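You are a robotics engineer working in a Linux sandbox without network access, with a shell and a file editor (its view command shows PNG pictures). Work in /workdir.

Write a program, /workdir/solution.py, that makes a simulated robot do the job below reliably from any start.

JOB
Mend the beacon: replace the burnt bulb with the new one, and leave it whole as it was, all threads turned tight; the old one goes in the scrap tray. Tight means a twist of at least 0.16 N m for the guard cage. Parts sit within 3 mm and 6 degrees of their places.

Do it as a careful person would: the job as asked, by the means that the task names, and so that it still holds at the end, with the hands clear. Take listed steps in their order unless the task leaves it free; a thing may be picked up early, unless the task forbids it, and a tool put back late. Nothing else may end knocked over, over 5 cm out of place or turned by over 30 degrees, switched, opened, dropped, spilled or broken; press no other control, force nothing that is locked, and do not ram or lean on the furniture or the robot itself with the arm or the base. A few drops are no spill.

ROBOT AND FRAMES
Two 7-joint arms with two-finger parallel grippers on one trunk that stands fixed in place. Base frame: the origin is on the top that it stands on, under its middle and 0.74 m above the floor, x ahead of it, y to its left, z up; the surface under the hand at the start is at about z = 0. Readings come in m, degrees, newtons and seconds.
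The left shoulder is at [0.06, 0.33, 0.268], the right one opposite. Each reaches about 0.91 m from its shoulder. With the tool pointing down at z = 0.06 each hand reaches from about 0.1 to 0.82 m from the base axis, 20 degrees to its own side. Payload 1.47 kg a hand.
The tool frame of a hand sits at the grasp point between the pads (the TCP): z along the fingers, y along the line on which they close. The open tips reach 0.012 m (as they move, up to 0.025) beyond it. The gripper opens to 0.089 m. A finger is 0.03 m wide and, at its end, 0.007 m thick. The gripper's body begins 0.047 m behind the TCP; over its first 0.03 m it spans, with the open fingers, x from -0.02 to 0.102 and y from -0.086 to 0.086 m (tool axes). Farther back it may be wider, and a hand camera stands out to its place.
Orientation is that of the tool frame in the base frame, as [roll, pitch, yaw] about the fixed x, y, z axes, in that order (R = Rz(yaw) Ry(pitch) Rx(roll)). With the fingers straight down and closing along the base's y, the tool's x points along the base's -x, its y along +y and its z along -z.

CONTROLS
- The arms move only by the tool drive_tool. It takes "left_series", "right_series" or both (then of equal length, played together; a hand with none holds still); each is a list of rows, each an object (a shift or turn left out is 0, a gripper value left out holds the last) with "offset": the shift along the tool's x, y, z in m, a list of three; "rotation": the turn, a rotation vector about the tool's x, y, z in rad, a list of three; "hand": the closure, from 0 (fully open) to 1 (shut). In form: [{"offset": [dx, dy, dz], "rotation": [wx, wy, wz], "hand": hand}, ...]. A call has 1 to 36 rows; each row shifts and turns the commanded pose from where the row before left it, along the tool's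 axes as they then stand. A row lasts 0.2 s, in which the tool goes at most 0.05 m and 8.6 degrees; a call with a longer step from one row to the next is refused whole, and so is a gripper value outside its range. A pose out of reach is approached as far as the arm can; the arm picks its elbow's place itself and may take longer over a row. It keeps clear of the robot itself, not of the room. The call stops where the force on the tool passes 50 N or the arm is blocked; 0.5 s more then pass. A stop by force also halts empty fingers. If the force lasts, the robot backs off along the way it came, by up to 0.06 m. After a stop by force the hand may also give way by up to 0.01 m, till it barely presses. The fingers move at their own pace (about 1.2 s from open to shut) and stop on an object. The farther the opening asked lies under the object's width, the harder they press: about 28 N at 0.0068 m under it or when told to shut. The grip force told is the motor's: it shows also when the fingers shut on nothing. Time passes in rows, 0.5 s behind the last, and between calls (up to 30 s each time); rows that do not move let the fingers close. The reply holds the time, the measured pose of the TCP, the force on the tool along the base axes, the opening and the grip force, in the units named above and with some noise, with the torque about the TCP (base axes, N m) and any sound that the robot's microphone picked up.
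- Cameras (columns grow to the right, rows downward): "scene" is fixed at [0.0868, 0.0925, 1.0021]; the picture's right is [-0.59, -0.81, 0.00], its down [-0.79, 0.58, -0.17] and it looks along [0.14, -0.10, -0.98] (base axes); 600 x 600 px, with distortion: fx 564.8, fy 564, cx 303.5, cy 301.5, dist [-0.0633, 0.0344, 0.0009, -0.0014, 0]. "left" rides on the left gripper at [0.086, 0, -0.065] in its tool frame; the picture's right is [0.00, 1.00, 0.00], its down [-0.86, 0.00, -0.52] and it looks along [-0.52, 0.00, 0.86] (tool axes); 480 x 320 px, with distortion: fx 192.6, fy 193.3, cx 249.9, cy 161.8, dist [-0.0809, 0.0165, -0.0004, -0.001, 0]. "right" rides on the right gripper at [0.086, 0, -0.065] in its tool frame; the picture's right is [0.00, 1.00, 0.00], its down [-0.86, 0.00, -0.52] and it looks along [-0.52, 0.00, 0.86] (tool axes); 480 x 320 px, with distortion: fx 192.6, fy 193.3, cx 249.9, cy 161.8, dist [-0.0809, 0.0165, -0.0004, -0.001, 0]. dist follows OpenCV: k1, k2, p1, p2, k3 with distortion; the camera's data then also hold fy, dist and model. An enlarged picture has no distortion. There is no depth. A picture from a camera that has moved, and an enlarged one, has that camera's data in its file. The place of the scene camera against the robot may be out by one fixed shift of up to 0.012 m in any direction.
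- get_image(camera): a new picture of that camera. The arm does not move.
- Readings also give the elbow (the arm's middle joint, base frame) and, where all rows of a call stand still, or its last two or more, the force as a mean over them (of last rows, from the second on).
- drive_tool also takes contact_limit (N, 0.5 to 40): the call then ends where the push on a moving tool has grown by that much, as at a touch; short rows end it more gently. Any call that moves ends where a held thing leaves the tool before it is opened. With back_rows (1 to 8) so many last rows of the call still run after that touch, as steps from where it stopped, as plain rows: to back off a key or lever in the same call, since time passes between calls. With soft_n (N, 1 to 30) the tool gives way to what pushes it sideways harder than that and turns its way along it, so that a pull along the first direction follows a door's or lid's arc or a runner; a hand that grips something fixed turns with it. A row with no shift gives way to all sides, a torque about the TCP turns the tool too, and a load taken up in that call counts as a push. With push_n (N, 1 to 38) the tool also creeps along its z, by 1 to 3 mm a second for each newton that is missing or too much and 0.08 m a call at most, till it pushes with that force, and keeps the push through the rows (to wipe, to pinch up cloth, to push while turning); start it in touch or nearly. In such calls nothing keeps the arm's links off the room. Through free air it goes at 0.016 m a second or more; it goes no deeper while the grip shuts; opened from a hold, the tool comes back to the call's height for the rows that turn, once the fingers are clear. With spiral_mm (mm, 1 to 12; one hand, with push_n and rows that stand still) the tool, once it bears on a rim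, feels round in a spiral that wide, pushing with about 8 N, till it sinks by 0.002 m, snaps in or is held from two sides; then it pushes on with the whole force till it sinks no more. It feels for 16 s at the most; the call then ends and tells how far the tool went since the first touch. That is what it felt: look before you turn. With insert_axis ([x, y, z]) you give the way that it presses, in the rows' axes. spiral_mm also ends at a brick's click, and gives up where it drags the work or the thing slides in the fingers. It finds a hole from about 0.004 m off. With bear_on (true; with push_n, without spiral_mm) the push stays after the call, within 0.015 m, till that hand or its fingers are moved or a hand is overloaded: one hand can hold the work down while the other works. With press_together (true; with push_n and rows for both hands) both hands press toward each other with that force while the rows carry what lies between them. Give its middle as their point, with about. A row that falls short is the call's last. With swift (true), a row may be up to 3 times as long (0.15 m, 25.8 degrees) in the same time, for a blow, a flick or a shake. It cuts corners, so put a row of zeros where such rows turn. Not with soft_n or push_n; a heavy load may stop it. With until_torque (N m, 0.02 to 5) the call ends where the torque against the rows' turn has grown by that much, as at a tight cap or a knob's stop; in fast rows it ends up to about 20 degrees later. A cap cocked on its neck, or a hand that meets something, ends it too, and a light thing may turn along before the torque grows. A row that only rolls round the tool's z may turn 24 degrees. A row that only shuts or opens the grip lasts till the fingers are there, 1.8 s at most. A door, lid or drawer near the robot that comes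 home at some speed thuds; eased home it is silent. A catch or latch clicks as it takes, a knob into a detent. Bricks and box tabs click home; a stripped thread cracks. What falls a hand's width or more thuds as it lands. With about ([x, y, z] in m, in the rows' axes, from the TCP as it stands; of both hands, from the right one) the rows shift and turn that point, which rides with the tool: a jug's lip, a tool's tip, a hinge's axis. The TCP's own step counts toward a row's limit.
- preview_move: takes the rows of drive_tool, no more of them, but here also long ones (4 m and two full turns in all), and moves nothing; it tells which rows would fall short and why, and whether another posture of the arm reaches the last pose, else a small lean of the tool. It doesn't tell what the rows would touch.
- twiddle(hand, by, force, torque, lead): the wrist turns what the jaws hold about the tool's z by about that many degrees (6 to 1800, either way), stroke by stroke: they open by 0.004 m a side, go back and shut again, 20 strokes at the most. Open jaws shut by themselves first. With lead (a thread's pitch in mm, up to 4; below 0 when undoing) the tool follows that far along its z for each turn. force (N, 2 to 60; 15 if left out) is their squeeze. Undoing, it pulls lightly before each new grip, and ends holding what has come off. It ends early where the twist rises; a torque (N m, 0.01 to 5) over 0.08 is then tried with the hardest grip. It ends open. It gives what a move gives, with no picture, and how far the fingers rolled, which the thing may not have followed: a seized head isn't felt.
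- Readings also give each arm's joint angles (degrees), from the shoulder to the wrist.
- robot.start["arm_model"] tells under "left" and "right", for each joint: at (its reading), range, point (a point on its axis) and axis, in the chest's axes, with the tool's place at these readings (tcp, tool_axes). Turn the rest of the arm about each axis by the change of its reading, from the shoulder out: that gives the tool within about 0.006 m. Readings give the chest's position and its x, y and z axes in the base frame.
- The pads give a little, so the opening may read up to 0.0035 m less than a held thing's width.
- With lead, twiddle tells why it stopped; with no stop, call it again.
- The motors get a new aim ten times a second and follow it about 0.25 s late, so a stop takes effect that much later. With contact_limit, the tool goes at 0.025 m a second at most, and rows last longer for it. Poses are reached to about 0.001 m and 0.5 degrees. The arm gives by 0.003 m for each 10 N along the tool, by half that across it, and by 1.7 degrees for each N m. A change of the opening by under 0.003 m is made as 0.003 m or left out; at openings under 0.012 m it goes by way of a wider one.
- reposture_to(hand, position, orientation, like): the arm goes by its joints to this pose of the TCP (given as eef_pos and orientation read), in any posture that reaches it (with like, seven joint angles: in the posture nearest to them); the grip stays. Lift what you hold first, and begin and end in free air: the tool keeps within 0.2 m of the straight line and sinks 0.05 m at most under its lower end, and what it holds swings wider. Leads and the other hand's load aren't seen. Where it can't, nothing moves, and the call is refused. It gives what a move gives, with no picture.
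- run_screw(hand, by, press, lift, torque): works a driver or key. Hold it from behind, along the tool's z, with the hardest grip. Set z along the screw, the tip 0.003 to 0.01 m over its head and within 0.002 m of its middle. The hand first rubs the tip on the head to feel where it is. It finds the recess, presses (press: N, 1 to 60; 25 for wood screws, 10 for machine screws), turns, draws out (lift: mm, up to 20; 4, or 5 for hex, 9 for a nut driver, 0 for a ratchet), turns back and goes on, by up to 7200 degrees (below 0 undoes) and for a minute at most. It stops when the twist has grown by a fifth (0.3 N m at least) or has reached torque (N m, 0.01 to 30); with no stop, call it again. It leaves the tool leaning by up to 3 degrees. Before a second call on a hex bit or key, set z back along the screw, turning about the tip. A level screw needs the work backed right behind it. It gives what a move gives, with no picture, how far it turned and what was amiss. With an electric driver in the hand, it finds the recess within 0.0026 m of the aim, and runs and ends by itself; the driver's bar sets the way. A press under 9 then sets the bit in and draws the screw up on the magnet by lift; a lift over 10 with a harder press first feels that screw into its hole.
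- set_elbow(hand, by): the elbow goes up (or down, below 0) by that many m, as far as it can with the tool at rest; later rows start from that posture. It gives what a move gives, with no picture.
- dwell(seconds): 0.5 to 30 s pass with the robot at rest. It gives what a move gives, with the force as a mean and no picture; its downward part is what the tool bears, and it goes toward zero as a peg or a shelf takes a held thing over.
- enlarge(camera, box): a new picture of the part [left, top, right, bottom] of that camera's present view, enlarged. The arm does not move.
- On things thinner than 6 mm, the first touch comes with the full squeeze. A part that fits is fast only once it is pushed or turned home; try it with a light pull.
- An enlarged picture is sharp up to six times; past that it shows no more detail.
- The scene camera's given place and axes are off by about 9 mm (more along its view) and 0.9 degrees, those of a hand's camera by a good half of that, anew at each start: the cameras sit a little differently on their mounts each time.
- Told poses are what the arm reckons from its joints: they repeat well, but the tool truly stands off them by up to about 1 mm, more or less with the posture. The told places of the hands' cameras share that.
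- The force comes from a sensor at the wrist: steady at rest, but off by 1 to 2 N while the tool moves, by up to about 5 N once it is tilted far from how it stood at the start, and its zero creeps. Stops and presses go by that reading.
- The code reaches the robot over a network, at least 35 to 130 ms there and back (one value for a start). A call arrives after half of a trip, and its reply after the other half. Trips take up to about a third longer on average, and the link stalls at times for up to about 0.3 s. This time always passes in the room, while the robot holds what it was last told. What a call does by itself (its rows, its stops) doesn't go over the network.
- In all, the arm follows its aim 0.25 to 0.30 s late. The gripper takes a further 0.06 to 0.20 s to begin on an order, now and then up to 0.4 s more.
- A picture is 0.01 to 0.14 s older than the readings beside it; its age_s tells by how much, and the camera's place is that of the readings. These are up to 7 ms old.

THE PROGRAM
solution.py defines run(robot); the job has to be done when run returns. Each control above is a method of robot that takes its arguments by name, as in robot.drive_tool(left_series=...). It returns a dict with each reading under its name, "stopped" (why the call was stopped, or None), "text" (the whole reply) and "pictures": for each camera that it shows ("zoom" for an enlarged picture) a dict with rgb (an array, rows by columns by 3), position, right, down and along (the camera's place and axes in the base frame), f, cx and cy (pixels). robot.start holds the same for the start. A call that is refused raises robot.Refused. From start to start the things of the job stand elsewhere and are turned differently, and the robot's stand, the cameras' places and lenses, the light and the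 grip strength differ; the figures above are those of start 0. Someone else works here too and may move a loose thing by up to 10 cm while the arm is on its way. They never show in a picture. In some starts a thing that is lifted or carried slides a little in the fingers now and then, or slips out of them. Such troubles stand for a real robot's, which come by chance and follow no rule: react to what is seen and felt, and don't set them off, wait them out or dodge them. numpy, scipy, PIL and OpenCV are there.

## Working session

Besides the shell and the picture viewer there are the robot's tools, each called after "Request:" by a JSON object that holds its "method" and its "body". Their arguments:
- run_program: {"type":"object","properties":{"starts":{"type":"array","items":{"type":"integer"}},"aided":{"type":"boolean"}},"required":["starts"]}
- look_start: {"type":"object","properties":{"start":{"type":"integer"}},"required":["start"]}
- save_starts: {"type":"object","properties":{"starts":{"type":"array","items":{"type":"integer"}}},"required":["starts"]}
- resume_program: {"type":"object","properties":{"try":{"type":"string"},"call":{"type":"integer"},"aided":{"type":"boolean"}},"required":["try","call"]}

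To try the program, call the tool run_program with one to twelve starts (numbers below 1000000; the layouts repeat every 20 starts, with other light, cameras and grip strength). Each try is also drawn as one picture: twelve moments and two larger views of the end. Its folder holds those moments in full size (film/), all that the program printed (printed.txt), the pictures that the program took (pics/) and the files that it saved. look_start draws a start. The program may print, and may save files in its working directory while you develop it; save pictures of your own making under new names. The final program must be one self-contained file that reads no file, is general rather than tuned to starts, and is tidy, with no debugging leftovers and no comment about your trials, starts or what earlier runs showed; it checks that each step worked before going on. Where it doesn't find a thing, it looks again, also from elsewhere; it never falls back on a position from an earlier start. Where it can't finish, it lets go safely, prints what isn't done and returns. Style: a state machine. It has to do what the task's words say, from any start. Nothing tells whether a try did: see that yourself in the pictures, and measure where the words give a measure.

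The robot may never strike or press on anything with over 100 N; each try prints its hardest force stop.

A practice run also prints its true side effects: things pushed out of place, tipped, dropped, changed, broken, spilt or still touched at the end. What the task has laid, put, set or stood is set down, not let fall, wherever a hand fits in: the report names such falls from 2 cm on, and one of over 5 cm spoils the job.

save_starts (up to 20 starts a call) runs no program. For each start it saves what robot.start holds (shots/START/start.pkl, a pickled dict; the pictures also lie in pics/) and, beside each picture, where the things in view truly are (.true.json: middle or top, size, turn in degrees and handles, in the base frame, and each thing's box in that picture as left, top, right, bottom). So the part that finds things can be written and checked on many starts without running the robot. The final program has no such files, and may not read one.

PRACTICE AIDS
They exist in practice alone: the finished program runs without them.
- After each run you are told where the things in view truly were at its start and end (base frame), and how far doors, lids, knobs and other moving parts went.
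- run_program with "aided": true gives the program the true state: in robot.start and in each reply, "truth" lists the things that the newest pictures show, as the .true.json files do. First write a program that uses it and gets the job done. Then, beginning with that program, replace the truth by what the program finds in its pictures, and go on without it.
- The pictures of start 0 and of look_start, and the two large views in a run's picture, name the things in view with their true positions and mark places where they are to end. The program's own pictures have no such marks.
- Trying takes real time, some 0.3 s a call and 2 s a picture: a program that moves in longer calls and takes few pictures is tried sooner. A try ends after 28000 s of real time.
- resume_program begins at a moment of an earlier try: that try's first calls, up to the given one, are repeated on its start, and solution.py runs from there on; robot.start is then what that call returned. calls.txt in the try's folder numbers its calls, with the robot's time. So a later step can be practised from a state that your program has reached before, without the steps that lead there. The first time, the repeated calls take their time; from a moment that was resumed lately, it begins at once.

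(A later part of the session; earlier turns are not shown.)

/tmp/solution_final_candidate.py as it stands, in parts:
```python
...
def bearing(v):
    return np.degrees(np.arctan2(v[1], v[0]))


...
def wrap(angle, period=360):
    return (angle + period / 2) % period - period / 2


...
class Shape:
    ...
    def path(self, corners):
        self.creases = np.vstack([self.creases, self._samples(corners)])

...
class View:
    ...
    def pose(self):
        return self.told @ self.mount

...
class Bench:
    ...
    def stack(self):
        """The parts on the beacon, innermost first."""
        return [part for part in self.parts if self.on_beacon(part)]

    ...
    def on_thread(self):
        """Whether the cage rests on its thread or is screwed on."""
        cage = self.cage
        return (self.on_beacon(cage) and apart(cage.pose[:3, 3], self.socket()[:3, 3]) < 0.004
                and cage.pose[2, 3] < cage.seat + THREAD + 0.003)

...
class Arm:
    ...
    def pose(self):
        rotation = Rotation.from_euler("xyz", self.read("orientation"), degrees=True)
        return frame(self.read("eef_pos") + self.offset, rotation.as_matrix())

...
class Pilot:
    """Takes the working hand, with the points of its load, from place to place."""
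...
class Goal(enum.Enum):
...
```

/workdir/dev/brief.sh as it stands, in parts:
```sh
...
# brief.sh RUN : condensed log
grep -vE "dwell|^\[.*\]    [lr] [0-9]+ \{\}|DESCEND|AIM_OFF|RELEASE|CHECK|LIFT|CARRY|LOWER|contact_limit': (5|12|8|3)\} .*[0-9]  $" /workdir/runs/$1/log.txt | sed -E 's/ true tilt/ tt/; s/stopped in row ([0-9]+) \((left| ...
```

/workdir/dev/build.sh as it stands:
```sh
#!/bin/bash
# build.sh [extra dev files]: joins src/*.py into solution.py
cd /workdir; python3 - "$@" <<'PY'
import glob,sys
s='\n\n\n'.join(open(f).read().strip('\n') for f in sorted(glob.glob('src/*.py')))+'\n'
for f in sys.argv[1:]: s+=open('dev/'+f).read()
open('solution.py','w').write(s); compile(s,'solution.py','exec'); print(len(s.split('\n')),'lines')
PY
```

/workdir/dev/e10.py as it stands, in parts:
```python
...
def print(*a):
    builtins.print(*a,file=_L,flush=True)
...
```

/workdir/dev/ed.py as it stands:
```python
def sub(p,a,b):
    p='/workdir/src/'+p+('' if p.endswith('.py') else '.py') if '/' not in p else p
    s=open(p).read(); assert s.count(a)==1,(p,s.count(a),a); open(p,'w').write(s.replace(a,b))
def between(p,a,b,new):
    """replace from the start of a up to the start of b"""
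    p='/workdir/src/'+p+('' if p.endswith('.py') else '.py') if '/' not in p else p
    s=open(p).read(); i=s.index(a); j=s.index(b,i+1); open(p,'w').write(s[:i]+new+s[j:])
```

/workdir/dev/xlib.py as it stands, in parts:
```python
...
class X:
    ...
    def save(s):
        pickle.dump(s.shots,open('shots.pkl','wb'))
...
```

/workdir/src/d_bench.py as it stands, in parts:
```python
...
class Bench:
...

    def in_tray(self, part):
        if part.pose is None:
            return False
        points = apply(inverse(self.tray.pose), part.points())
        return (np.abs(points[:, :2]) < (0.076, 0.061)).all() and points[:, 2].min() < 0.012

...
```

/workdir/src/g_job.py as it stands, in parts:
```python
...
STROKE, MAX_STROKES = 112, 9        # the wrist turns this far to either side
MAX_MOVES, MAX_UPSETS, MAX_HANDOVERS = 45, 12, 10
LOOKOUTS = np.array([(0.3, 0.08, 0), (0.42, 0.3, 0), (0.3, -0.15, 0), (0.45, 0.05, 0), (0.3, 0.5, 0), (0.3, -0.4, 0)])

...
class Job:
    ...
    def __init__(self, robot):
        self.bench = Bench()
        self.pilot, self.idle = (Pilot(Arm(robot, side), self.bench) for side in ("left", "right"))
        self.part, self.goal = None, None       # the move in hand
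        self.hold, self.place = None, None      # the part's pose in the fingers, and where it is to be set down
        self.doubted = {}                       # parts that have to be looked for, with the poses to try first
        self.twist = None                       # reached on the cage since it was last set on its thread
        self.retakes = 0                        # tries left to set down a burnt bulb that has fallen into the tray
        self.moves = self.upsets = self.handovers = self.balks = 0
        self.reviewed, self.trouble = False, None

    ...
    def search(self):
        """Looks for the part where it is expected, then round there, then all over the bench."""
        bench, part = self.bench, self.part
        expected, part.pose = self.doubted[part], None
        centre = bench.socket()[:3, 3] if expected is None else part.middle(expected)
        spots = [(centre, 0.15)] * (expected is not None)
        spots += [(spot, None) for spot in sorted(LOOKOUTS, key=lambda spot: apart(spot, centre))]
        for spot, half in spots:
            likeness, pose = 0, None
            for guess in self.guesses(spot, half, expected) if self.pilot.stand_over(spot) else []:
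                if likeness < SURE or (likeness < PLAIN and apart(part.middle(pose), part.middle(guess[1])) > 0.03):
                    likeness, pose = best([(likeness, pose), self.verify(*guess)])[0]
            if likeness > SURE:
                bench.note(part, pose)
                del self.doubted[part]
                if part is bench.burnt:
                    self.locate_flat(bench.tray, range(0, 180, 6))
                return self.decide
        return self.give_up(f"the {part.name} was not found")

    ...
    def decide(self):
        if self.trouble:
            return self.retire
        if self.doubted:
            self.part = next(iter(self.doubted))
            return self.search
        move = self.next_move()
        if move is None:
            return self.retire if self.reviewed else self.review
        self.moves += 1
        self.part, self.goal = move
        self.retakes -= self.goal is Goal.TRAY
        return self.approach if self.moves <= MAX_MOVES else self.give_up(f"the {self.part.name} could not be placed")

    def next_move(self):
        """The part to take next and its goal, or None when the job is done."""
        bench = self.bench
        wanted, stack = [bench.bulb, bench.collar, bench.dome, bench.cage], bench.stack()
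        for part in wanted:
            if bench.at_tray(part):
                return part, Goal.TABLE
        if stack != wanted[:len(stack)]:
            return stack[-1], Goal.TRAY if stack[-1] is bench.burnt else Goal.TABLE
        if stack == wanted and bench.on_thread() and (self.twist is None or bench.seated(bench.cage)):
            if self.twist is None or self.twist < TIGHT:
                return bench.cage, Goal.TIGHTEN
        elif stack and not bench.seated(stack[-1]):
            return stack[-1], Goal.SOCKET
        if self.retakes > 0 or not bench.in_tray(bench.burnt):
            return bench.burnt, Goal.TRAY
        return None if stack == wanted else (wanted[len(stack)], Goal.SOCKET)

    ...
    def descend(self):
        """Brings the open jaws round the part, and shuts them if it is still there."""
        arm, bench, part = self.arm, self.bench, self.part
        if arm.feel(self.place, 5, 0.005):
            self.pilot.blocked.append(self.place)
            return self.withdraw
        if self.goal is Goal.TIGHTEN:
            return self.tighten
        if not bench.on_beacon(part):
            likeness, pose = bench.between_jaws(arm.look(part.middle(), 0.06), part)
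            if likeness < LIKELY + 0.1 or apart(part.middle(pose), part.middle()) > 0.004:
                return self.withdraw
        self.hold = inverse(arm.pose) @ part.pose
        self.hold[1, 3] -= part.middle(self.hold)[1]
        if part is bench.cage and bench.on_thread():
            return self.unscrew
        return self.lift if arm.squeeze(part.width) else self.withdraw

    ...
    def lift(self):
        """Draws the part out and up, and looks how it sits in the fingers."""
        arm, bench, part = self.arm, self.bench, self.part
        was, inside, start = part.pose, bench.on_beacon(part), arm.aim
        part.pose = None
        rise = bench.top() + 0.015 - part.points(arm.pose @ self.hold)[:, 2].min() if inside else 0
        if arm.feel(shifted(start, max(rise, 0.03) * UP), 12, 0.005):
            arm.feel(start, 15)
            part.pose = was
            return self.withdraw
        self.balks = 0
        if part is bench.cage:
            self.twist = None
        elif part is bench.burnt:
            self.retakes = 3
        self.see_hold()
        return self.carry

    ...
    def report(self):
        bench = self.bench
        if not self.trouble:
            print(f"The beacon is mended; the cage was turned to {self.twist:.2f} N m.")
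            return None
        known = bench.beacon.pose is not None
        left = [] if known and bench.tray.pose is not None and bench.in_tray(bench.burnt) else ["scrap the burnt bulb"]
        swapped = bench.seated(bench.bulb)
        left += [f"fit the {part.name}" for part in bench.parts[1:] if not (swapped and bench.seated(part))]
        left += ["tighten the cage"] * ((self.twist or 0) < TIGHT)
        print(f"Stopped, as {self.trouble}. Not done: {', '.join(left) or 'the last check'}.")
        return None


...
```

```bash
cd /workdir && python - <<'E'
import sys; sys.path.insert(0,'dev')
from ed import *
sub('d_bench','''    def in_tray(self, part):
''','''    def spin(self, part):
        """By how many degrees a part on the beacon is turned from how it belongs; a round one never is."""
        angle = bearing(part.pose[:3, 0]) - bearing(self.beacon.pose[:3, 0])
        return abs(wrap(angle, 360 / part.sides)) if part.sides else 0.0

    def in_tray(self, part):
''')
sub('g_job','''MAX_MOVES, MAX_UPSETS, MAX_HANDOVERS = 45, 12, 10
''','''MAX_SPIN, MAX_FITTINGS = 5, 4       # a part that sits turned by more degrees is fitted anew, so often in all
MAX_MOVES, MAX_UPSETS, MAX_HANDOVERS = 45, 12, 10
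''')
sub('g_job','''        self.moves = self.upsets''','''        self.fittings = collections.Counter()   # how often each part has been sent to the beacon
        self.moves = self.upsets''')
sub('g_job','''        self.retakes -= self.goal is Goal.TRAY
''','''        self.retakes -= self.goal is Goal.TRAY
        self.fittings[self.part.name] += self.goal is Goal.SOCKET
''')
sub('g_job','''            return stack[-1], Goal.SOCKET
        if self.retakes''','''            return stack[-1], Goal.SOCKET
        if stack and bench.spin(stack[-1]) > MAX_SPIN and self.fittings[stack[-1].name] < MAX_FITTINGS:
            return stack[-1], Goal.SOCKET
        if self.retakes''')
sub('g_job','''        if part is bench.cage and bench.on_thread():
            return self.unscrew
        return''','''        if part is bench.cage:
            self.twist = None
            if bench.on_thread():
                return self.unscrew
        return''')
sub('g_job','''        if part is bench.cage:
            self.twist = None
        elif part is bench.burnt:
''','''        if part is bench.burnt:
''')
sub('g_job','''            print(f"The beacon is mended; the cage was turned to {self.twist:.2f} N m.")
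''','''            print(f"The beacon is mended. The cage was turned to {self.twist:.2f} N m "
                  f"and stands {bench.spin(bench.cage):.0f} degrees from how it stood.")
''')
E
cat > dev/skew.py <<'E'

# dev: the first fitting of the cage and of the bulb is deliberately turned, to exercise the refit
_placings = Pilot.placings
def _skewed(self, part, hold, spots, hover, home_yaw=None):
    job = _S['job']
    if home_yaw is not None and part.sides and job.fittings[part.name] == 1: home_yaw += 14
    return _placings(self, part, hold, spots, hover, home_yaw)
Pilot.placings = _skewed
E
dev/build.sh harness.py skew.py
```

```text
1895 lines
```

Request:
{"method": "run_program", "body": {"starts": [180,181,182,183,184,185,186,187], "aided": true}}

```text
start 180: the program ran to its end; ended at 775 s after 364 calls; force stops 0; side effects: none; picture: runs/061_start180/film.png
truly, at the start (base frame, m): bulb middle [0.176, 0.198, 0.029], turned 89.0 degrees; beacon dome middle [0.29, 0.05, 0.095], turned -90.0 degrees; guard cage middle [0.29, 0.05, 0.106], turned -90.0 degrees; scrap tray top [0.3, -0.18, 0.004], turned -90.0 degrees; leaflet middle [0.61, 0.072, 0.133], turned -78.0 degrees; scrap tray middle [0.3, -0.18, 0.015], turned -90.0 degrees
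truly, at the end (base frame, m): beacon dome middle [0.29, 0.049, 0.095], turned -86.0 degrees; guard cage middle [0.29, 0.05, 0.106], turned -29.0 degrees; burnt bulb middle [0.3, -0.181, 0.033], turned -90.0 degrees; scrap tray top [0.3, -0.18, 0.004], turned -90.0 degrees; box of beacon domes middle [0.68, 0.65, 0.05], turned -87.0 degrees; box of spare seals middle [0.695, -0.585, 0.03], turned -86.0 degrees
The beacon is mended. The cage was turned to 0.30 N m and stands 1 degrees from how it stood.

start 181: the program ran to its end; ended at 661 s after 315 calls; force stops 0; side effects: none; picture: runs/061_start181/film.png
truly, at the start (base frame, m): bulb middle [0.281, 0.296, 0.029], turned -77.0 degrees; beacon dome middle [0.29, 0.05, 0.095], turned -90.0 degrees; guard cage middle [0.29, 0.05, 0.106], turned -90.0 degrees; scrap tray top [0.3, -0.18, 0.004], turned -90.0 degrees; leaflet middle [0.56, -0.029, 0.133], turned -79.0 degrees
truly, at the end (base frame, m): bulb middle [0.29, 0.05, 0.087], turned 149.0 degrees; beacon dome middle [0.289, 0.05, 0.095], turned -86.0 degrees; guard cage middle [0.29, 0.05, 0.106], turned -30.0 degrees; burnt bulb middle [0.298, -0.18, 0.033], turned -90.0 degrees; scrap tray top [0.3, -0.18, 0.004], turned -90.0 degrees; box of beacon domes middle [0.68, 0.65, 0.05], turned -87.0 degrees; box of spare seals middle [0.695, -0.585, 0.03], turned -86.0 degrees
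The beacon is mended. The cage was turned to 0.30 N m and stands 0 degrees from how it stood.

start 182: the program ran to its end; ended at 775 s after 379 calls; force stops 0; side effects: none; picture: runs/061_start182/film.png
truly, at the start (base frame, m): bulb middle [0.175, 0.163, 0.029], turned 152.0 degrees; beacon dome middle [0.29, 0.1, 0.095], turned -90.0 degrees; guard cage middle [0.29, 0.1, 0.106], turned -90.0 degrees; scrap tray top [0.3, -0.13, 0.004], turned -90.0 degrees; leaflet middle [0.521, 0.143, 0.133], turned -100.0 degrees; scrap tray middle [0.3, -0.13, 0.015], turned -90.0 degrees
truly, at the end (base frame, m): beacon dome middle [0.291, 0.1, 0.095], turned -89.0 degrees; guard cage middle [0.29, 0.1, 0.106], turned -33.0 degrees; burnt bulb middle [0.299, -0.131, 0.033], turned -90.0 degrees; scrap tray top [0.3, -0.13, 0.004], turned -90.0 degrees; box of beacon domes middle [0.68, 0.7, 0.05], turned -87.0 degrees; box of spare seals middle [0.695, -0.535, 0.03], turned -86.0 degrees
The beacon is mended. The cage was turned to 0.29 N m and stands 3 degrees from how it stood.

start 183: the program ran to its end; ended at 785 s after 390 calls; force stops 0; side effects: none; picture: runs/061_start183/film.png
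truly, at the start (base frame, m): bulb middle [0.405, -0.032, 0.029], turned 116.0 degrees; beacon dome middle [0.29, -0.05, 0.095], turned -90.0 degrees; guard cage middle [0.29, -0.05, 0.106], turned -90.0 degrees; scrap tray top [0.3, -0.28, 0.004], turned -90.0 degrees; scrap tray middle [0.3, -0.28, 0.015], turned -90.0 degrees; leaflet middle [0.623, -0.122, 0.133], turned -85.0 degrees
truly, at the end (base frame, m): bulb middle [0.29, -0.05, 0.087], turned 89.0 degrees; beacon dome middle [0.289, -0.05, 0.095], turned -84.0 degrees; guard cage middle [0.29, -0.05, 0.106], turned 27.0 degrees; burnt bulb middle [0.3, -0.281, 0.033], turned -90.0 degrees; scrap tray top [0.3, -0.28, 0.004], turned -90.0 degrees; box of beacon domes middle [0.68, 0.55, 0.05], turned -87.0 degrees; box of spare seals middle [0.695, -0.685, 0.03], turned -86.0 degrees
The beacon is mended. The cage was turned to 0.30 N m and stands 3 degrees from how it stood.

start 184: the program ran to its end; ended at 733 s after 365 calls; force stops 0; side effects: none; picture: runs/061_start184/film.png
truly, at the start (base frame, m): bulb middle [0.241, 0.221, 0.029], turned -78.0 degrees; beacon dome middle [0.34, 0.15, 0.095], turned -90.0 degrees; guard cage middle [0.34, 0.15, 0.106], turned -90.0 degrees; scrap tray top [0.35, -0.08, 0.004], turned -90.0 degrees; scrap tray middle [0.35, -0.08, 0.015], turned -90.0 degrees; leaflet middle [0.599, 0.175, 0.133], turned -77.0 degrees
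truly, at the end (base frame, m): bulb middle [0.34, 0.15, 0.087], turned -90.0 degrees; beacon dome middle [0.341, 0.15, 0.095], turned -90.0 degrees; guard cage middle [0.34, 0.15, 0.106], turned 29.0 degrees; burnt bulb middle [0.35, -0.08, 0.033], turned -90.0 degrees; scrap tray top [0.35, -0.08, 0.004], turned -90.0 degrees
The beacon is mended. The cage was turned to 0.29 N m and stands 1 degrees from how it stood.

start 185: the program ran to its end; ended at 751 s after 375 calls; force stops 0; side effects: none; picture: runs/061_start185/film.png
truly, at the start (base frame, m): bulb middle [0.46, 0.185, 0.029], turned -139.0 degrees; beacon dome middle [0.34, 0.15, 0.095], turned -90.0 degrees; guard cage middle [0.34, 0.15, 0.106], turned -90.0 degrees; scrap tray top [0.35, -0.08, 0.004], turned -90.0 degrees; leaflet middle [0.633, 0.18, 0.133], turned -94.0 degrees; scrap tray middle [0.35, -0.08, 0.015], turned -90.0 degrees
truly, at the end (base frame, m): bulb middle [0.34, 0.151, 0.087], turned -149.0 degrees; beacon dome middle [0.34, 0.15, 0.095], turned -90.0 degrees; guard cage middle [0.34, 0.15, 0.106], turned -31.0 degrees; burnt bulb middle [0.35, -0.082, 0.033], turned -90.0 degrees; scrap tray top [0.35, -0.08, 0.004], turned -90.0 degrees
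The beacon is mended. The cage was turned to 0.31 N m and stands 1 degrees from how it stood.

start 186: the program ran to its end; ended at 790 s after 378 calls; force stops 0; side effects: none; picture: runs/061_start186/film.png
truly, at the start (base frame, m): bulb middle [0.258, 0.187, 0.029], turned 70.0 degrees; beacon dome middle [0.29, 0.0, 0.095], turned -90.0 degrees; guard cage middle [0.29, 0.0, 0.106], turned -90.0 degrees; scrap tray top [0.3, -0.23, 0.004], turned -90.0 degrees; leaflet middle [0.588, -0.1, 0.133], turned -75.0 degrees; scrap tray middle [0.3, -0.23, 0.015], turned -90.0 degrees
truly, at the end (base frame, m): bulb middle [0.29, 0.0, 0.087], turned 30.0 degrees; beacon dome middle [0.289, 0.0, 0.095], turned -90.0 degrees; guard cage middle [0.29, 0.0, 0.106], turned 32.0 degrees; burnt bulb middle [0.3, -0.231, 0.033], turned -90.0 degrees; scrap tray top [0.3, -0.23, 0.004], turned -90.0 degrees; box of beacon domes middle [0.68, 0.6, 0.05], turned -87.0 degrees; box of spare seals middle [0.695, -0.635, 0.03], turned -86.0 degrees
The beacon is mended. The cage was turned to 0.30 N m and stands 2 degrees from how it stood.

start 187: the program ran to its end; ended at 759 s after 361 calls; force stops 0; side effects: none; picture: runs/061_start187/film.png
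truly, at the start (base frame, m): bulb middle [0.18, 0.124, 0.029], turned -97.0 degrees; beacon dome middle [0.29, 0.0, 0.095], turned -90.0 degrees; guard cage middle [0.29, 0.0, 0.106], turned -90.0 degrees; scrap tray top [0.3, -0.23, 0.004], turned -90.0 degrees; scrap tray middle [0.3, -0.23, 0.015], turned -90.0 degrees; leaflet middle [0.581, 0.05, 0.133], turned -102.0 degrees
truly, at the end (base frame, m): bulb middle [0.29, 0.0, 0.087], turned -89.0 degrees; beacon dome middle [0.29, 0.0, 0.095], turned -90.0 degrees; guard cage middle [0.29, 0.0, 0.106], turned 32.0 degrees; burnt bulb middle [0.3, -0.23, 0.033], turned -90.0 degrees; scrap tray top [0.3, -0.23, 0.004], turned -90.0 degrees; box of beacon domes middle [0.68, 0.6, 0.05], turned -87.0 degrees; box of spare seals middle [0.695, -0.635, 0.03], turned -86.0 degrees
The beacon is mended. The cage was turned to 0.29 N m and stands 2 degrees from how it stood.
```

```bash
cd /workdir && for s in 180 181 182 183 184 185 186 187; do echo "== $s"; grep -E "\] APPROACH|END|UPSET|WITHDRAW|SEARCH|BACK_OUT" runs/061_start$s/log.txt | sed -E 's/^\[[^]]*\] //; s/ (left|right) elbow.*//; s/APPROACH //' | tr '\n' ';'; echo; done; grep -E "confirm.*(new bulb|guard cage)|CHECK" runs/061_start181/log.txt | cut -c1-170 | tail -24
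```

```text
== 180
SEARCH new bulb ;guard cage TABLE;DESCEND guard cage TABLE;dome TABLE;DESCEND dome TABLE;holding collar TABLE;DESCEND holding collar TABLE;burnt bulb TRAY;DESCEND burnt bulb TRAY;new bulb SOCKET;DESCEND new bulb SOCKET;new bulb SOCKET;DESCEND new bulb SOCKET;holding collar SOCKET;DESCEND holding collar SOCKET;dome SOCKET;DESCEND dome SOCKET;guard cage SOCKET;DESCEND guard cage SOCKET;guard cage TIGHTEN;DESCEND guard cage TIGHTEN;guard cage SOCKET;DESCEND guard cage SOCKET;guard cage TIGHTEN;DESCEND guard cage TIGHTEN;END moves 12 upsets 0 handovers 0 twist 0.3 trouble None cpu 110;
== 181
SEARCH new bulb ;guard cage TABLE;DESCEND guard cage TABLE;dome TABLE;DESCEND dome TABLE;holding collar TABLE;DESCEND holding collar TABLE;burnt bulb TRAY;DESCEND burnt bulb TRAY;new bulb SOCKET;DESCEND new bulb SOCKET;new bulb SOCKET;DESCEND new bulb SOCKET;holding collar SOCKET;DESCEND holding collar SOCKET;dome SOCKET;DESCEND dome SOCKET;guard cage SOCKET;DESCEND guard cage SOCKET;UPSET guard cage SOCKET;SEARCH guard cage SOCKET;guard cage SOCKET;DESCEND guard cage SOCKET;guard cage TIGHTEN;DESCEND guard cage TIGHTEN;END moves 11 upsets 1 handovers 0 twist 0.3 trouble None cpu 123;
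== 182
SEARCH new bulb ;guard cage TABLE;DESCEND guard cage TABLE;dome TABLE;DESCEND dome TABLE;holding collar TABLE;DESCEND holding collar TABLE;burnt bulb TRAY;DESCEND burnt bulb TRAY;new bulb SOCKET;DESCEND new bulb SOCKET;new bulb SOCKET;DESCEND new bulb SOCKET;holding collar SOCKET;DESCEND holding collar SOCKET;dome SOCKET;DESCEND dome SOCKET;guard cage SOCKET;DESCEND guard cage SOCKET;guard cage TIGHTEN;DESCEND guard cage TIGHTEN;guard cage SOCKET;DESCEND guard cage SOCKET;guard cage TIGHTEN;DESCEND guard cage TIGHTEN;END moves 12 upsets 0 handovers 0 twist 0.29 trouble None cpu 110;
== 183
SEARCH new bulb ;guard cage TABLE;DESCEND guard cage TABLE;dome TABLE;DESCEND dome TABLE;holding collar TABLE;DESCEND holding collar TABLE;burnt bulb TRAY;DESCEND burnt bulb TRAY;new bulb SOCKET;DESCEND new bulb SOCKET;new bulb SOCKET;DESCEND new bulb SOCKET;holding collar SOCKET;DESCEND holding collar SOCKET;dome SOCKET;DESCEND dome SOCKET;guard cage SOCKET;DESCEND guard cage SOCKET;guard cage TIGHTEN;DESCEND guard cage TIGHTEN;guard cage SOCKET;DESCEND guard cage SOCKET;guard cage TIGHTEN;DESCEND guard cage TIGHTEN;END moves 12 upsets 0 handovers 0 twist 0.30000000000000004 trouble None cpu 111;
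== 184
SEARCH new bulb ;guard cage TABLE;DESCEND guard cage TABLE;dome TABLE;DESCEND dome TABLE;holding collar TABLE;DESCEND holding collar TABLE;burnt bulb TRAY;DESCEND burnt bulb TRAY;new bulb SOCKET;DESCEND new bulb SOCKET;new bulb SOCKET;DESCEND new bulb SOCKET;holding collar SOCKET;DESCEND holding collar SOCKET;dome SOCKET;DESCEND dome SOCKET;guard cage SOCKET;DESCEND guard cage SOCKET;guard cage TIGHTEN;DESCEND guard cage TIGHTEN;guard cage SOCKET;DESCEND guard cage SOCKET;guard cage TIGHTEN;DESCEND guard cage TIGHTEN;END moves 12 upsets 0 handovers 0 twist 0.29 trouble None cpu 109;
== 185
SEARCH new bulb ;guard cage TABLE;DESCEND guard cage TABLE;dome TABLE;DESCEND dome TABLE;holding collar TABLE;DESCEND holding collar TABLE;burnt bulb TRAY;DESCEND burnt bulb TRAY;new bulb SOCKET;DESCEND new bulb SOCKET;new bulb SOCKET;DESCEND new bulb SOCKET;holding collar SOCKET;DESCEND holding collar SOCKET;dome SOCKET;DESCEND dome SOCKET;guard cage SOCKET;DESCEND guard cage SOCKET;guard cage TIGHTEN;DESCEND guard cage TIGHTEN;guard cage SOCKET;DESCEND guard cage SOCKET;guard cage TIGHTEN;DESCEND guard cage TIGHTEN;END moves 12 upsets 0 handovers 0 twist 0.31 trouble None cpu 104;
== 186
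SEARCH new bulb ;guard cage TABLE;DESCEND guard cage TABLE;dome TABLE;DESCEND dome TABLE;holding collar TABLE;DESCEND holding collar TABLE;burnt bulb TRAY;DESCEND burnt bulb TRAY;new bulb SOCKET;DESCEND new bulb SOCKET;new bulb SOCKET;DESCEND new bulb SOCKET;holding collar SOCKET;DESCEND holding collar SOCKET;dome SOCKET;DESCEND dome SOCKET;guard cage SOCKET;DESCEND guard cage SOCKET;guard cage TIGHTEN;DESCEND guard cage TIGHTEN;guard cage SOCKET;DESCEND guard cage SOCKET;guard cage TIGHTEN;DESCEND guard cage TIGHTEN;END moves 12 upsets 0 handovers 0 twist 0.3 trouble None cpu 108;
== 187
SEARCH new bulb ;guard cage TABLE;DESCEND guard cage TABLE;dome TABLE;DESCEND dome TABLE;holding collar TABLE;DESCEND holding collar TABLE;burnt bulb TRAY;DESCEND burnt bulb TRAY;new bulb SOCKET;DESCEND new bulb SOCKET;new bulb SOCKET;DESCEND new bulb SOCKET;holding collar SOCKET;DESCEND holding collar SOCKET;dome SOCKET;DESCEND dome SOCKET;guard cage SOCKET;DESCEND guard cage SOCKET;guard cage TIGHTEN;DESCEND guard cage TIGHTEN;guard cage SOCKET;DESCEND guard cage SOCKET;guard cage TIGHTEN;DESCEND guard cage TIGHTEN;END moves 12 upsets 0 handovers 0 twist 0.29000000000000004 trouble None cpu 108;
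[119  255.2] CHECK holding collar TABLE left elbow (156.0 147.0 482.0)
[140  295.4] CHECK burnt bulb TRAY left elbow (111.1 168.9 512.8)
[144  302.7]   confirm #31 1.0s new bulb 0.82 (280.1 295.5 29.3) tilt 0.4 yaw 103 ERR (-0.9 -0.5 0.3) true tilt 0 yaw -77.0
[160  345.8] CHECK new bulb SOCKET left elbow (75.0 387.8 560.0)
[161  345.8]   confirm #35 0.9s new bulb 0.82 (289.2 49.0 87.0) tilt 0.2 yaw -77 ERR (-0.8 -1.0 -0.0) true tilt 0 yaw 164.0
[164  348.9]   confirm #36 1.0s new bulb 0.83 (289.3 49.1 87.0) tilt 0.2 yaw -77 ERR (-0.7 -0.9 -0.0) true tilt 0 yaw 164.0
[178  376.5] CHECK new bulb SOCKET left elbow (77.9 387.9 559.0)
[179  376.5]   confirm #39 0.9s new bulb 0.83 (289.4 49.1 87.0) tilt 0.2 yaw -91 ERR (-0.6 -0.9 -0.0) true tilt 0 yaw 149.0
[198  414.0] CHECK holding collar SOCKET left elbow (78.0 386.0 559.9)
[220  455.2] CHECK dome SOCKET left elbow (61.9 381.2 561.1)
[225  460.4]   confirm #50 1.0s guard cage 0.69 (339.6 220.0 47.9) tilt 0.4 yaw -174 ERR (-1.4 -1.0 -0.1) true tilt 0 yaw -54.0
[237  480.9]   confirm #53 1.2s guard cage 0.43 (339.1 220.0 47.6) tilt 0.3 yaw 6 ERR (-1.9 -1.0 -0.4) true tilt 0 yaw -54.0
[238  480.9]   confirm #54 1.6s guard cage 0.17 (251.1 117.9 48.1) tilt 3.4 yaw 0 ERR (-89.9 -103.1 0.1) true tilt 0 yaw -54.0
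[239  480.9]   confirm #55 1.6s guard cage 0.17 (321.6 115.4 48.0) tilt 2.9 yaw 40 ERR (-19.4 -105.6 0.0) true tilt 0 yaw -54.0
[240  480.9]   confirm #56 1.1s guard cage 0.37 (339.4 219.1 47.8) tilt 177.3 yaw -173 ERR (-1.6 -1.9 -0.2) true tilt 0 yaw -54.0
[241  480.9]   confirm #57 1.6s guard cage 0.22 (302.6 87.0 48.0) tilt 178.5 yaw 98 ERR (-38.4 -134.0 -0.0) true tilt 0 yaw -54.0
[242  480.9]   confirm #58 1.6s guard cage 0.18 (325.6 94.6 35.2) tilt 95.1 yaw 19 ERR (-15.4 -126.4 -12.8) true tilt 0 yaw -54.0
[251  526.0]   confirm #61 0.9s guard cage 0.70 (340.1 219.8 47.7) tilt 0.4 yaw 6 ERR (-0.9 -1.2 -0.3) true tilt 0 yaw -54.0
[266  561.5] CHECK guard cage SOCKET left elbow (92.0 424.1 548.9)
[267  561.5]   confirm #65 3.6s guard cage 0.73 (288.3 49.1 112.2) tilt 0.3 yaw 85 ERR (-1.7 -0.9 0.2) true tilt 0 yaw -35.0
[270  567.4]   confirm #66 3.5s guard cage 0.73 (288.4 49.1 112.1) tilt 0.3 yaw 85 ERR (-1.6 -0.9 0.1) true tilt 0 yaw -35.0
[306  642.3] CHECK guard cage TIGHTEN left elbow (41.9 387.9 559.2)
[307  642.3]   confirm #67 3.3s guard cage 0.66 (288.5 49.2 106.1) tilt 0.2 yaw -90 ERR (-1.5 -0.8 0.1) true tilt 0 yaw -30.0
[310  649.4] CHECK burnt bulb TIGHTEN left elbow (119.0 178.8 518.0)
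```

```bash
cd /workdir && grep -n -B12 -A10 "UPSET" runs/061_start181/log.txt | cut -c1-230; dev/build.sh; awk 'length>120' solution.py | wc -l; cp solution.py /tmp/solution_062.py; diff /tmp/solution_final_candidate.py solution.py; python -m pyflakes solution.py 2>&1 | head
```

```text
177-[217  447.4]    dwell (289.1 49.3 125.9) (420.3 -579.7 359.2)
178-[218  451.5]    l 23 {'contact_limit': 3} p=(288.9 49.8 111.1) F=[0.5, 0.1, 0.5] Tz=0.0 w=0.0503 j7=75.6 e=0.57 stopped in row 18 (left hand): the force on the to 
179-[218  451.5] RELEASE dome SOCKET left elbow (78.0 340.0 565.2)
180-[220  455.2] CHECK dome SOCKET left elbow (61.9 381.2 561.1)
181-[221  455.2]   confirm #49 0.4s dome 0.74 (289.1 49.4 94.9) tilt 0.1 yaw -90 ERR (0.1 -0.6 -0.1) true tilt 0 yaw -86.0
182-[221  455.2] APPROACH guard cage SOCKET left elbow (61.9 381.2 561.1)
183-[225  460.4]   confirm #50 1.0s guard cage 0.69 (339.6 220.0 47.9) tilt 0.4 yaw -174 ERR (-1.4 -1.0 -0.1) true tilt 0 yaw -54.0
184-[227  463.1] DESCEND guard cage SOCKET left elbow (2.8 452.8 533.1)
185-[228  467.0]    l 16 {'contact_limit': 5} p=(339.7 221.4 105.4) F=[0.3, -0.4, 0.1] Tz=0.01 w=0.054 j7=74.7 e=0.55  
186-[229  467.0]   between_jaws #51 0.1s guard cage 0.75 (340.2 220.5 48.0) tilt 0.4 yaw -174 ERR (-0.8 -0.5 0.0) true tilt 0 yaw -54.0
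187-[230  469.0] LIFT guard cage SOCKET left elbow (34.0 421.0 550.1)
188-[231  470.6]    l 6 {'contact_limit': 12} p=(340.3 220.6 134.9) F=[0.1, -0.2, 0.0] Tz=0.01 w=0.0233 j7=75.0 e=0.54 stopped in row 6 (left hand): the held thing left  
189:[231  470.6] UPSET guard cage SOCKET left elbow (19.0 436.1 542.9) the part has left the fingers
190-[231  470.6] RECOVER guard cage SOCKET left elbow (19.0 436.1 542.9)
191-[233  474.3] SEARCH guard cage SOCKET left elbow (-0.0 452.1 533.1)
192-[236  480.9]   candidates #52 2.9s guard cage [0] 0.51 (339.2 219.7 47.9) tilt 0.2 yaw 6 ERR (-1.8 -1.3 -0.1) true tilt 0 yaw -54.0 | 0.23 (247.3 122.4 48.0) tilt 2.5 yaw 3 ERR (-93.7 -98.6 0.0) true tilt 0 yaw -54.0 | 0.21 (3
193-[237  480.9]   confirm #53 1.2s guard cage 0.43 (339.1 220.0 47.6) tilt 0.3 yaw 6 ERR (-1.9 -1.0 -0.4) true tilt 0 yaw -54.0
194-[238  480.9]   confirm #54 1.6s guard cage 0.17 (251.1 117.9 48.1) tilt 3.4 yaw 0 ERR (-89.9 -103.1 0.1) true tilt 0 yaw -54.0
195-[239  480.9]   confirm #55 1.6s guard cage 0.17 (321.6 115.4 48.0) tilt 2.9 yaw 40 ERR (-19.4 -105.6 0.0) true tilt 0 yaw -54.0
196-[239  480.9]   candidates #55 20.0s guard cage [96, 180] 0.37 (338.8 219.9 47.8) tilt 177.5 yaw -171 ERR (-2.2 -1.1 -0.2) true tilt 0 yaw -54.0 | 0.25 (299.9 92.4 48.1) tilt 179.5 yaw 141 ERR (-41.1 -128.6 0.1) true tilt 0 yaw
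197-[240  480.9]   confirm #56 1.1s guard cage 0.37 (339.4 219.1 47.8) tilt 177.3 yaw -173 ERR (-1.6 -1.9 -0.2) true tilt 0 yaw -54.0
198-[241  480.9]   confirm #57 1.6s guard cage 0.22 (302.6 87.0 48.0) tilt 178.5 yaw 98 ERR (-38.4 -134.0 -0.0) true tilt 0 yaw -54.0
199-[242  480.9]   confirm #58 1.6s guard cage 0.18 (325.6 94.6 35.2) tilt 95.1 yaw 19 ERR (-15.4 -126.4 -12.8) true tilt 0 yaw -54.0
1789 lines
0
697a698,702
>     def spin(self, part):
>         """By how many degrees a part on the beacon is turned from how it belongs; a round one never is."""
>         angle = bearing(part.pose[:3, 0]) - bearing(self.beacon.pose[:3, 0])
>         return abs(wrap(angle, 360 / part.sides)) if part.sides else 0.0
> 
1284a1290
> MAX_SPIN, MAX_FITTINGS = 5, 4       # a part that sits turned by more degrees is fitted anew, so often in all
1303a1310
>         self.fittings = collections.Counter()   # how often each part has been sent to the beacon
1435a1443
>         self.fittings[self.part.name] += self.goal is Goal.SOCKET
1451a1460,1461
>         if stack and bench.spin(stack[-1]) > MAX_SPIN and self.fittings[stack[-1].name] < MAX_FITTINGS:
>             return stack[-1], Goal.SOCKET
1543,1544c1553,1556
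<         if part is bench.cage and bench.on_thread():
<             return self.unscrew
---
>         if part is bench.cage:
>             self.twist = None
>             if bench.on_thread():
>                 return self.unscrew
1588,1590c1600
<         if part is bench.cage:
<             self.twist = None
<         elif part is bench.burnt:
---
>         if part is bench.burnt:
1765c1775,1776
<             print(f"The beacon is mended; the cage was turned to {self.twist:.2f} N m.")
---
>             print(f"The beacon is mended. The cage was turned to {self.twist:.2f} N m "
>                   f"and stands {bench.spin(bench.cage):.0f} degrees from how it stood.")
python3.13: No module named pyflakes
```

Request:
{"method": "run_program", "body": {"starts": [612,613,614,615,616,617,618,619,620,621,622,625], "aided": false}}

```text
start 612: the program ran to its end; ended at 603 s after 294 calls; force stops 0; side effects: none; picture: runs/062_start612/film.png
truly, at the start (base frame, m): bulb middle [0.19, 0.141, 0.029], turned 59.0 degrees; beacon dome middle [0.34, 0.15, 0.095], turned -90.0 degrees; guard cage middle [0.34, 0.15, 0.106], turned -90.0 degrees; scrap tray top [0.35, -0.08, 0.004], turned -90.0 degrees; leaflet middle [0.538, 0.286, 0.133], turned -92.0 degrees; scrap tray middle [0.35, -0.08, 0.015], turned -90.0 degrees
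truly, at the end (base frame, m): bulb middle [0.34, 0.15, 0.087], turned 30.0 degrees; beacon dome middle [0.34, 0.149, 0.095], turned -80.0 degrees; guard cage middle [0.34, 0.15, 0.106], turned -31.0 degrees; burnt bulb middle [0.35, -0.08, 0.033], turned -90.0 degrees; scrap tray top [0.35, -0.08, 0.004], turned -90.0 degrees; leaflet middle [0.538, 0.286, 0.133], turned -92.0 degrees
The beacon is mended. The cage was turned to 0.29 N m and stands 1 degrees from how it stood.

start 613: the program ran to its end; ended at 547 s after 271 calls; force stops 0; side effects: none; picture: runs/062_start613/film.png
truly, at the start (base frame, m): bulb middle [0.208, 0.238, 0.029], turned 135.0 degrees; beacon dome middle [0.34, 0.05, 0.095], turned -90.0 degrees; guard cage middle [0.34, 0.05, 0.106], turned -90.0 degrees; scrap tray top [0.35, -0.18, 0.004], turned -90.0 degrees; leaflet middle [0.648, 0.019, 0.133], turned -105.0 degrees; scrap tray middle [0.35, -0.18, 0.015], turned -90.0 degrees
truly, at the end (base frame, m): bulb middle [0.34, 0.05, 0.087], turned 150.0 degrees; beacon dome middle [0.341, 0.05, 0.095], turned -90.0 degrees; guard cage middle [0.34, 0.05, 0.106], turned -34.0 degrees; burnt bulb middle [0.349, -0.18, 0.033], turned -90.0 degrees; scrap tray top [0.35, -0.18, 0.004], turned -90.0 degrees; box of beacon domes middle [0.73, 0.65, 0.05], turned -87.0 degrees
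The beacon is mended. The cage was turned to 0.31 N m and stands 4 degrees from how it stood.

start 614: the program ran to its end; ended at 558 s after 283 calls; force stops 0; side effects: none; picture: runs/062_start614/film.png
truly, at the start (base frame, m): bulb middle [0.171, 0.014, 0.029], turned -13.0 degrees; beacon dome middle [0.29, 0.1, 0.095], turned -90.0 degrees; guard cage middle [0.29, 0.1, 0.106], turned -90.0 degrees; scrap tray top [0.3, -0.13, 0.004], turned -90.0 degrees; leaflet middle [0.537, 0.235, 0.133], turned -110.0 degrees; scrap tray middle [0.3, -0.13, 0.015], turned -90.0 degrees
truly, at the end (base frame, m): beacon dome middle [0.291, 0.1, 0.095], turned -90.0 degrees; guard cage middle [0.29, 0.1, 0.106], turned -34.0 degrees; burnt bulb middle [0.299, -0.13, 0.033], turned -90.0 degrees; scrap tray top [0.3, -0.13, 0.004], turned -90.0 degrees; box of beacon domes middle [0.68, 0.7, 0.05], turned -87.0 degrees; box of spare seals middle [0.695, -0.535, 0.03], turned -86.0 degrees
The beacon is mended. The cage was turned to 0.30 N m and stands 4 degrees from how it stood.

start 615: the program ran to its end; ended at 536 s after 273 calls; force stops 0; side effects: none; picture: runs/062_start615/film.png
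truly, at the start (base frame, m): bulb middle [0.418, 0.215, 0.029], turned -29.0 degrees; beacon dome middle [0.34, 0.0, 0.095], turned -90.0 degrees; guard cage middle [0.34, 0.0, 0.106], turned -90.0 degrees; scrap tray top [0.35, -0.23, 0.004], turned -90.0 degrees; scrap tray middle [0.35, -0.23, 0.015], turned -90.0 degrees; leaflet middle [0.657, -0.131, 0.133], turned -79.0 degrees
truly, at the end (base frame, m): bulb middle [0.34, 0.0, 0.087], turned -31.0 degrees; beacon dome middle [0.34, 0.0, 0.095], turned -91.0 degrees; guard cage middle [0.34, 0.0, 0.106], turned -90.0 degrees; burnt bulb middle [0.349, -0.23, 0.033], turned -90.0 degrees; scrap tray top [0.35, -0.23, 0.004], turned -90.0 degrees; box of beacon domes middle [0.73, 0.6, 0.05], turned -87.0 degrees
The beacon is mended. The cage was turned to 0.29 N m and stands 0 degrees from how it stood.

start 616: the program ran to its end; ended at 753 s after 358 calls; force stops 0; side effects: none; picture: runs/062_start616/film.png
truly, at the start (base frame, m): bulb middle [0.173, 0.122, 0.029], turned 135.0 degrees; beacon dome middle [0.29, 0.1, 0.095], turned -90.0 degrees; guard cage middle [0.29, 0.1, 0.106], turned -90.0 degrees; scrap tray top [0.3, -0.13, 0.004], turned -90.0 degrees; scrap tray middle [0.3, -0.13, 0.015], turned -90.0 degrees; leaflet middle [0.604, 0.163, 0.133], turned -82.0 degrees
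truly, at the end (base frame, m): bulb middle [0.29, 0.1, 0.087], turned 149.0 degrees; beacon dome middle [0.29, 0.1, 0.095], turned -95.0 degrees; guard cage middle [0.29, 0.1, 0.106], turned -29.0 degrees; burnt bulb middle [0.3, -0.131, 0.033], turned -90.0 degrees; scrap tray top [0.3, -0.13, 0.004], turned -90.0 degrees; box of beacon domes middle [0.68, 0.7, 0.05], turned -87.0 degrees; box of spare seals middle [0.695, -0.535, 0.03], turned -86.0 degrees
The beacon is mended. The cage was turned to 0.30 N m and stands 1 degrees from how it stood.

start 617: the program ran to its end; ended at 564 s after 280 calls; force stops 0; side effects: none; picture: runs/062_start617/film.png
truly, at the start (base frame, m): bulb middle [0.284, 0.219, 0.029], turned -114.0 degrees; beacon dome middle [0.29, 0.05, 0.095], turned -90.0 degrees; guard cage middle [0.29, 0.05, 0.106], turned -90.0 degrees; scrap tray top [0.3, -0.18, 0.004], turned -90.0 degrees; scrap tray middle [0.3, -0.18, 0.015], turned -90.0 degrees; leaflet middle [0.621, -0.045, 0.133], turned -86.0 degrees
truly, at the end (base frame, m): bulb middle [0.29, 0.05, 0.087], turned -90.0 degrees; beacon dome middle [0.29, 0.05, 0.095], turned -90.0 degrees; guard cage middle [0.29, 0.05, 0.106], turned -29.0 degrees; burnt bulb middle [0.298, -0.18, 0.033], turned -90.0 degrees; scrap tray top [0.3, -0.18, 0.004], turned -90.0 degrees; box of beacon domes middle [0.68, 0.65, 0.05], turned -87.0 degrees; box of spare seals middle [0.695, -0.585, 0.03], turned -86.0 degrees
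The beacon is mended. The cage was turned to 0.29 N m and stands 1 degrees from how it stood.

start 618: the program ran to its end; ended at 749 s after 349 calls; force stops 0; side effects: none; picture: runs/062_start618/film.png
truly, at the start (base frame, m): bulb middle [0.368, 0.265, 0.029], turned 105.0 degrees; beacon dome middle [0.34, 0.1, 0.095], turned -90.0 degrees; guard cage middle [0.34, 0.1, 0.106], turned -90.0 degrees; scrap tray top [0.35, -0.13, 0.004], turned -90.0 degrees; leaflet middle [0.562, 0.216, 0.133], turned -85.0 degrees; scrap tray middle [0.35, -0.13, 0.015], turned -90.0 degrees
truly, at the end (base frame, m): bulb middle [0.34, 0.1, 0.087], turned 90.0 degrees; beacon dome middle [0.34, 0.101, 0.095], turned -85.0 degrees; guard cage middle [0.34, 0.1, 0.106], turned -88.0 degrees; burnt bulb middle [0.35, -0.13, 0.033], turned -90.0 degrees; scrap tray top [0.35, -0.13, 0.004], turned -90.0 degrees
The beacon is mended. The cage was turned to 0.29 N m and stands 2 degrees from how it stood.

start 619: the program ran to its end; ended at 537 s after 278 calls; force stops 0; side effects: none; picture: runs/062_start619/film.png
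truly, at the start (base frame, m): bulb middle [0.192, 0.037, 0.029], turned 63.0 degrees; beacon dome middle [0.34, 0.1, 0.095], turned -90.0 degrees; guard cage middle [0.34, 0.1, 0.106], turned -90.0 degrees; scrap tray top [0.35, -0.13, 0.004], turned -90.0 degrees; scrap tray middle [0.35, -0.13, 0.015], turned -90.0 degrees; leaflet middle [0.653, 0.049, 0.133], turned -77.0 degrees
truly, at the end (base frame, m): bulb middle [0.339, 0.1, 0.087], turned 89.0 degrees; beacon dome middle [0.34, 0.101, 0.095], turned -88.0 degrees; guard cage middle [0.34, 0.1, 0.106], turned -92.0 degrees; burnt bulb middle [0.349, -0.131, 0.033], turned -120.0 degrees; scrap tray top [0.35, -0.13, 0.004], turned -90.0 degrees
The beacon is mended. The cage was turned to 0.30 N m and stands 2 degrees from how it stood.

start 620: the program ran to its end; ended at 584 s after 287 calls; force stops 0; side effects: none; picture: runs/062_start620/film.png
truly, at the start (base frame, m): bulb middle [0.176, 0.198, 0.029], turned 89.0 degrees; beacon dome middle [0.29, 0.05, 0.095], turned -90.0 degrees; guard cage middle [0.29, 0.05, 0.106], turned -90.0 degrees; scrap tray top [0.3, -0.18, 0.004], turned -90.0 degrees; scrap tray middle [0.3, -0.18, 0.015], turned -90.0 degrees; leaflet middle [0.611, 0.071, 0.133], turned -78.0 degrees
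truly, at the end (base frame, m): bulb middle [0.29, 0.05, 0.087], turned 89.0 degrees; beacon dome middle [0.291, 0.05, 0.095], turned -90.0 degrees; guard cage middle [0.29, 0.05, 0.106], turned -30.0 degrees; burnt bulb middle [0.3, -0.181, 0.033], turned -90.0 degrees; scrap tray top [0.3, -0.18, 0.004], turned -90.0 degrees; box of beacon domes middle [0.68, 0.65, 0.05], turned -87.0 degrees; box of spare seals middle [0.695, -0.585, 0.03], turned -86.0 degrees
The beacon is mended. The cage was turned to 0.29 N m and stands 0 degrees from how it stood.

start 621: the program ran to its end; ended at 598 s after 284 calls; force stops 0; side effects: none; picture: runs/062_start621/film.png
truly, at the start (base frame, m): bulb middle [0.281, 0.296, 0.029], turned -77.0 degrees; beacon dome middle [0.29, 0.05, 0.095], turned -90.0 degrees; guard cage middle [0.29, 0.05, 0.106], turned -90.0 degrees; scrap tray top [0.3, -0.18, 0.004], turned -90.0 degrees; leaflet middle [0.56, -0.029, 0.133], turned -79.0 degrees; scrap tray middle [0.3, -0.18, 0.015], turned -90.0 degrees
truly, at the end (base frame, m): bulb middle [0.29, 0.05, 0.087], turned -150.0 degrees; beacon dome middle [0.29, 0.051, 0.095], turned -91.0 degrees; guard cage middle [0.29, 0.05, 0.106], turned -87.0 degrees; burnt bulb middle [0.301, -0.18, 0.033], turned -90.0 degrees; scrap tray top [0.3, -0.18, 0.004], turned -90.0 degrees; box of beacon domes middle [0.68, 0.65, 0.05], turned -87.0 degrees; box of spare seals middle [0.695, -0.585, 0.03], turned -86.0 degrees
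The beacon is mended. The cage was turned to 0.29 N m and stands 3 degrees from how it stood.

start 622: the program ran to its end; ended at 563 s after 280 calls; force stops 0; side effects: none; picture: runs/062_start622/film.png
truly, at the start (base frame, m): bulb middle [0.175, 0.163, 0.029], turned 152.0 degrees; beacon dome middle [0.29, 0.1, 0.095], turned -90.0 degrees; guard cage middle [0.29, 0.1, 0.106], turned -90.0 degrees; scrap tray top [0.3, -0.13, 0.004], turned -90.0 degrees; leaflet middle [0.521, 0.143, 0.133], turned -100.0 degrees; scrap tray middle [0.3, -0.13, 0.015], turned -90.0 degrees
truly, at the end (base frame, m): bulb middle [0.29, 0.1, 0.087], turned 150.0 degrees; beacon dome middle [0.291, 0.1, 0.095], turned -90.0 degrees; guard cage middle [0.29, 0.1, 0.106], turned -30.0 degrees; burnt bulb middle [0.299, -0.131, 0.033], turned -90.0 degrees; scrap tray top [0.3, -0.13, 0.004], turned -90.0 degrees; box of beacon domes middle [0.68, 0.7, 0.05], turned -87.0 degrees; box of spare seals middle [0.695, -0.535, 0.03], turned -86.0 degrees
The beacon is mended. The cage was turned to 0.29 N m and stands 0 degrees from how it stood.

start 625: the program ran to its end; ended at 575 s after 307 calls; force stops 0; side effects: none; picture: runs/062_start625/film.png
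truly, at the start (base frame, m): bulb middle [0.46, 0.185, 0.029], turned -139.0 degrees; beacon dome middle [0.34, 0.15, 0.095], turned -90.0 degrees; guard cage middle [0.34, 0.15, 0.106], turned -90.0 degrees; scrap tray top [0.35, -0.08, 0.004], turned -90.0 degrees; scrap tray middle [0.35, -0.08, 0.015], turned -90.0 degrees; leaflet middle [0.633, 0.18, 0.133], turned -94.0 degrees
truly, at the end (base frame, m): bulb middle [0.34, 0.15, 0.087], turned -149.0 degrees; beacon dome middle [0.34, 0.151, 0.095], turned -90.0 degrees; guard cage middle [0.34, 0.15, 0.106], turned -35.0 degrees; burnt bulb middle [0.349, -0.08, 0.033], turned -90.0 degrees; scrap tray top [0.35, -0.08, 0.004], turned -90.0 degrees
The beacon is mended. The cage was turned to 0.36 N m and stands 5 degrees from how it stood.
```

```bash
cd /workdir && python - <<'E'
from PIL import Image, ImageDraw
import numpy as np, glob
S=[612, 613, 614, 615, 616, 617, 618, 619, 620, 621, 622, 625]
ims=[np.array(Image.open(f'runs/062_start{s}/film.png').convert('RGB'))[600:,120:520] for s in S]
Image.fromarray(np.vstack([np.hstack(ims[i:i+4]) for i in (0,4,8)])).save('my/end062.png')
for s in S:
    fs=sorted(glob.glob(f'runs/062_start{s}/pics/*_zoom.png')); print(s,len(fs))
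for s in (616,618):
    fs=sorted(glob.glob(f'runs/062_start{s}/pics/*_zoom.png'))[10:]
    W=Image.new('RGB',(9*210,140*((len(fs)+8)//9)))
    for i,f in enumerate(fs):
        im=Image.open(f).convert('RGB').resize((210,140)); ImageDraw.Draw(im).text((2,2),f.split('/')[-1][:3],fill='yellow'); W.paste(im,(210*(i%9),140*(i//9)))
    W.save(f'my/all{s}.png')
E
```

```text
612 61
613 55
614 55
615 55
616 61
617 55
618 61
619 55
620 66
621 57
622 57
625 63
```

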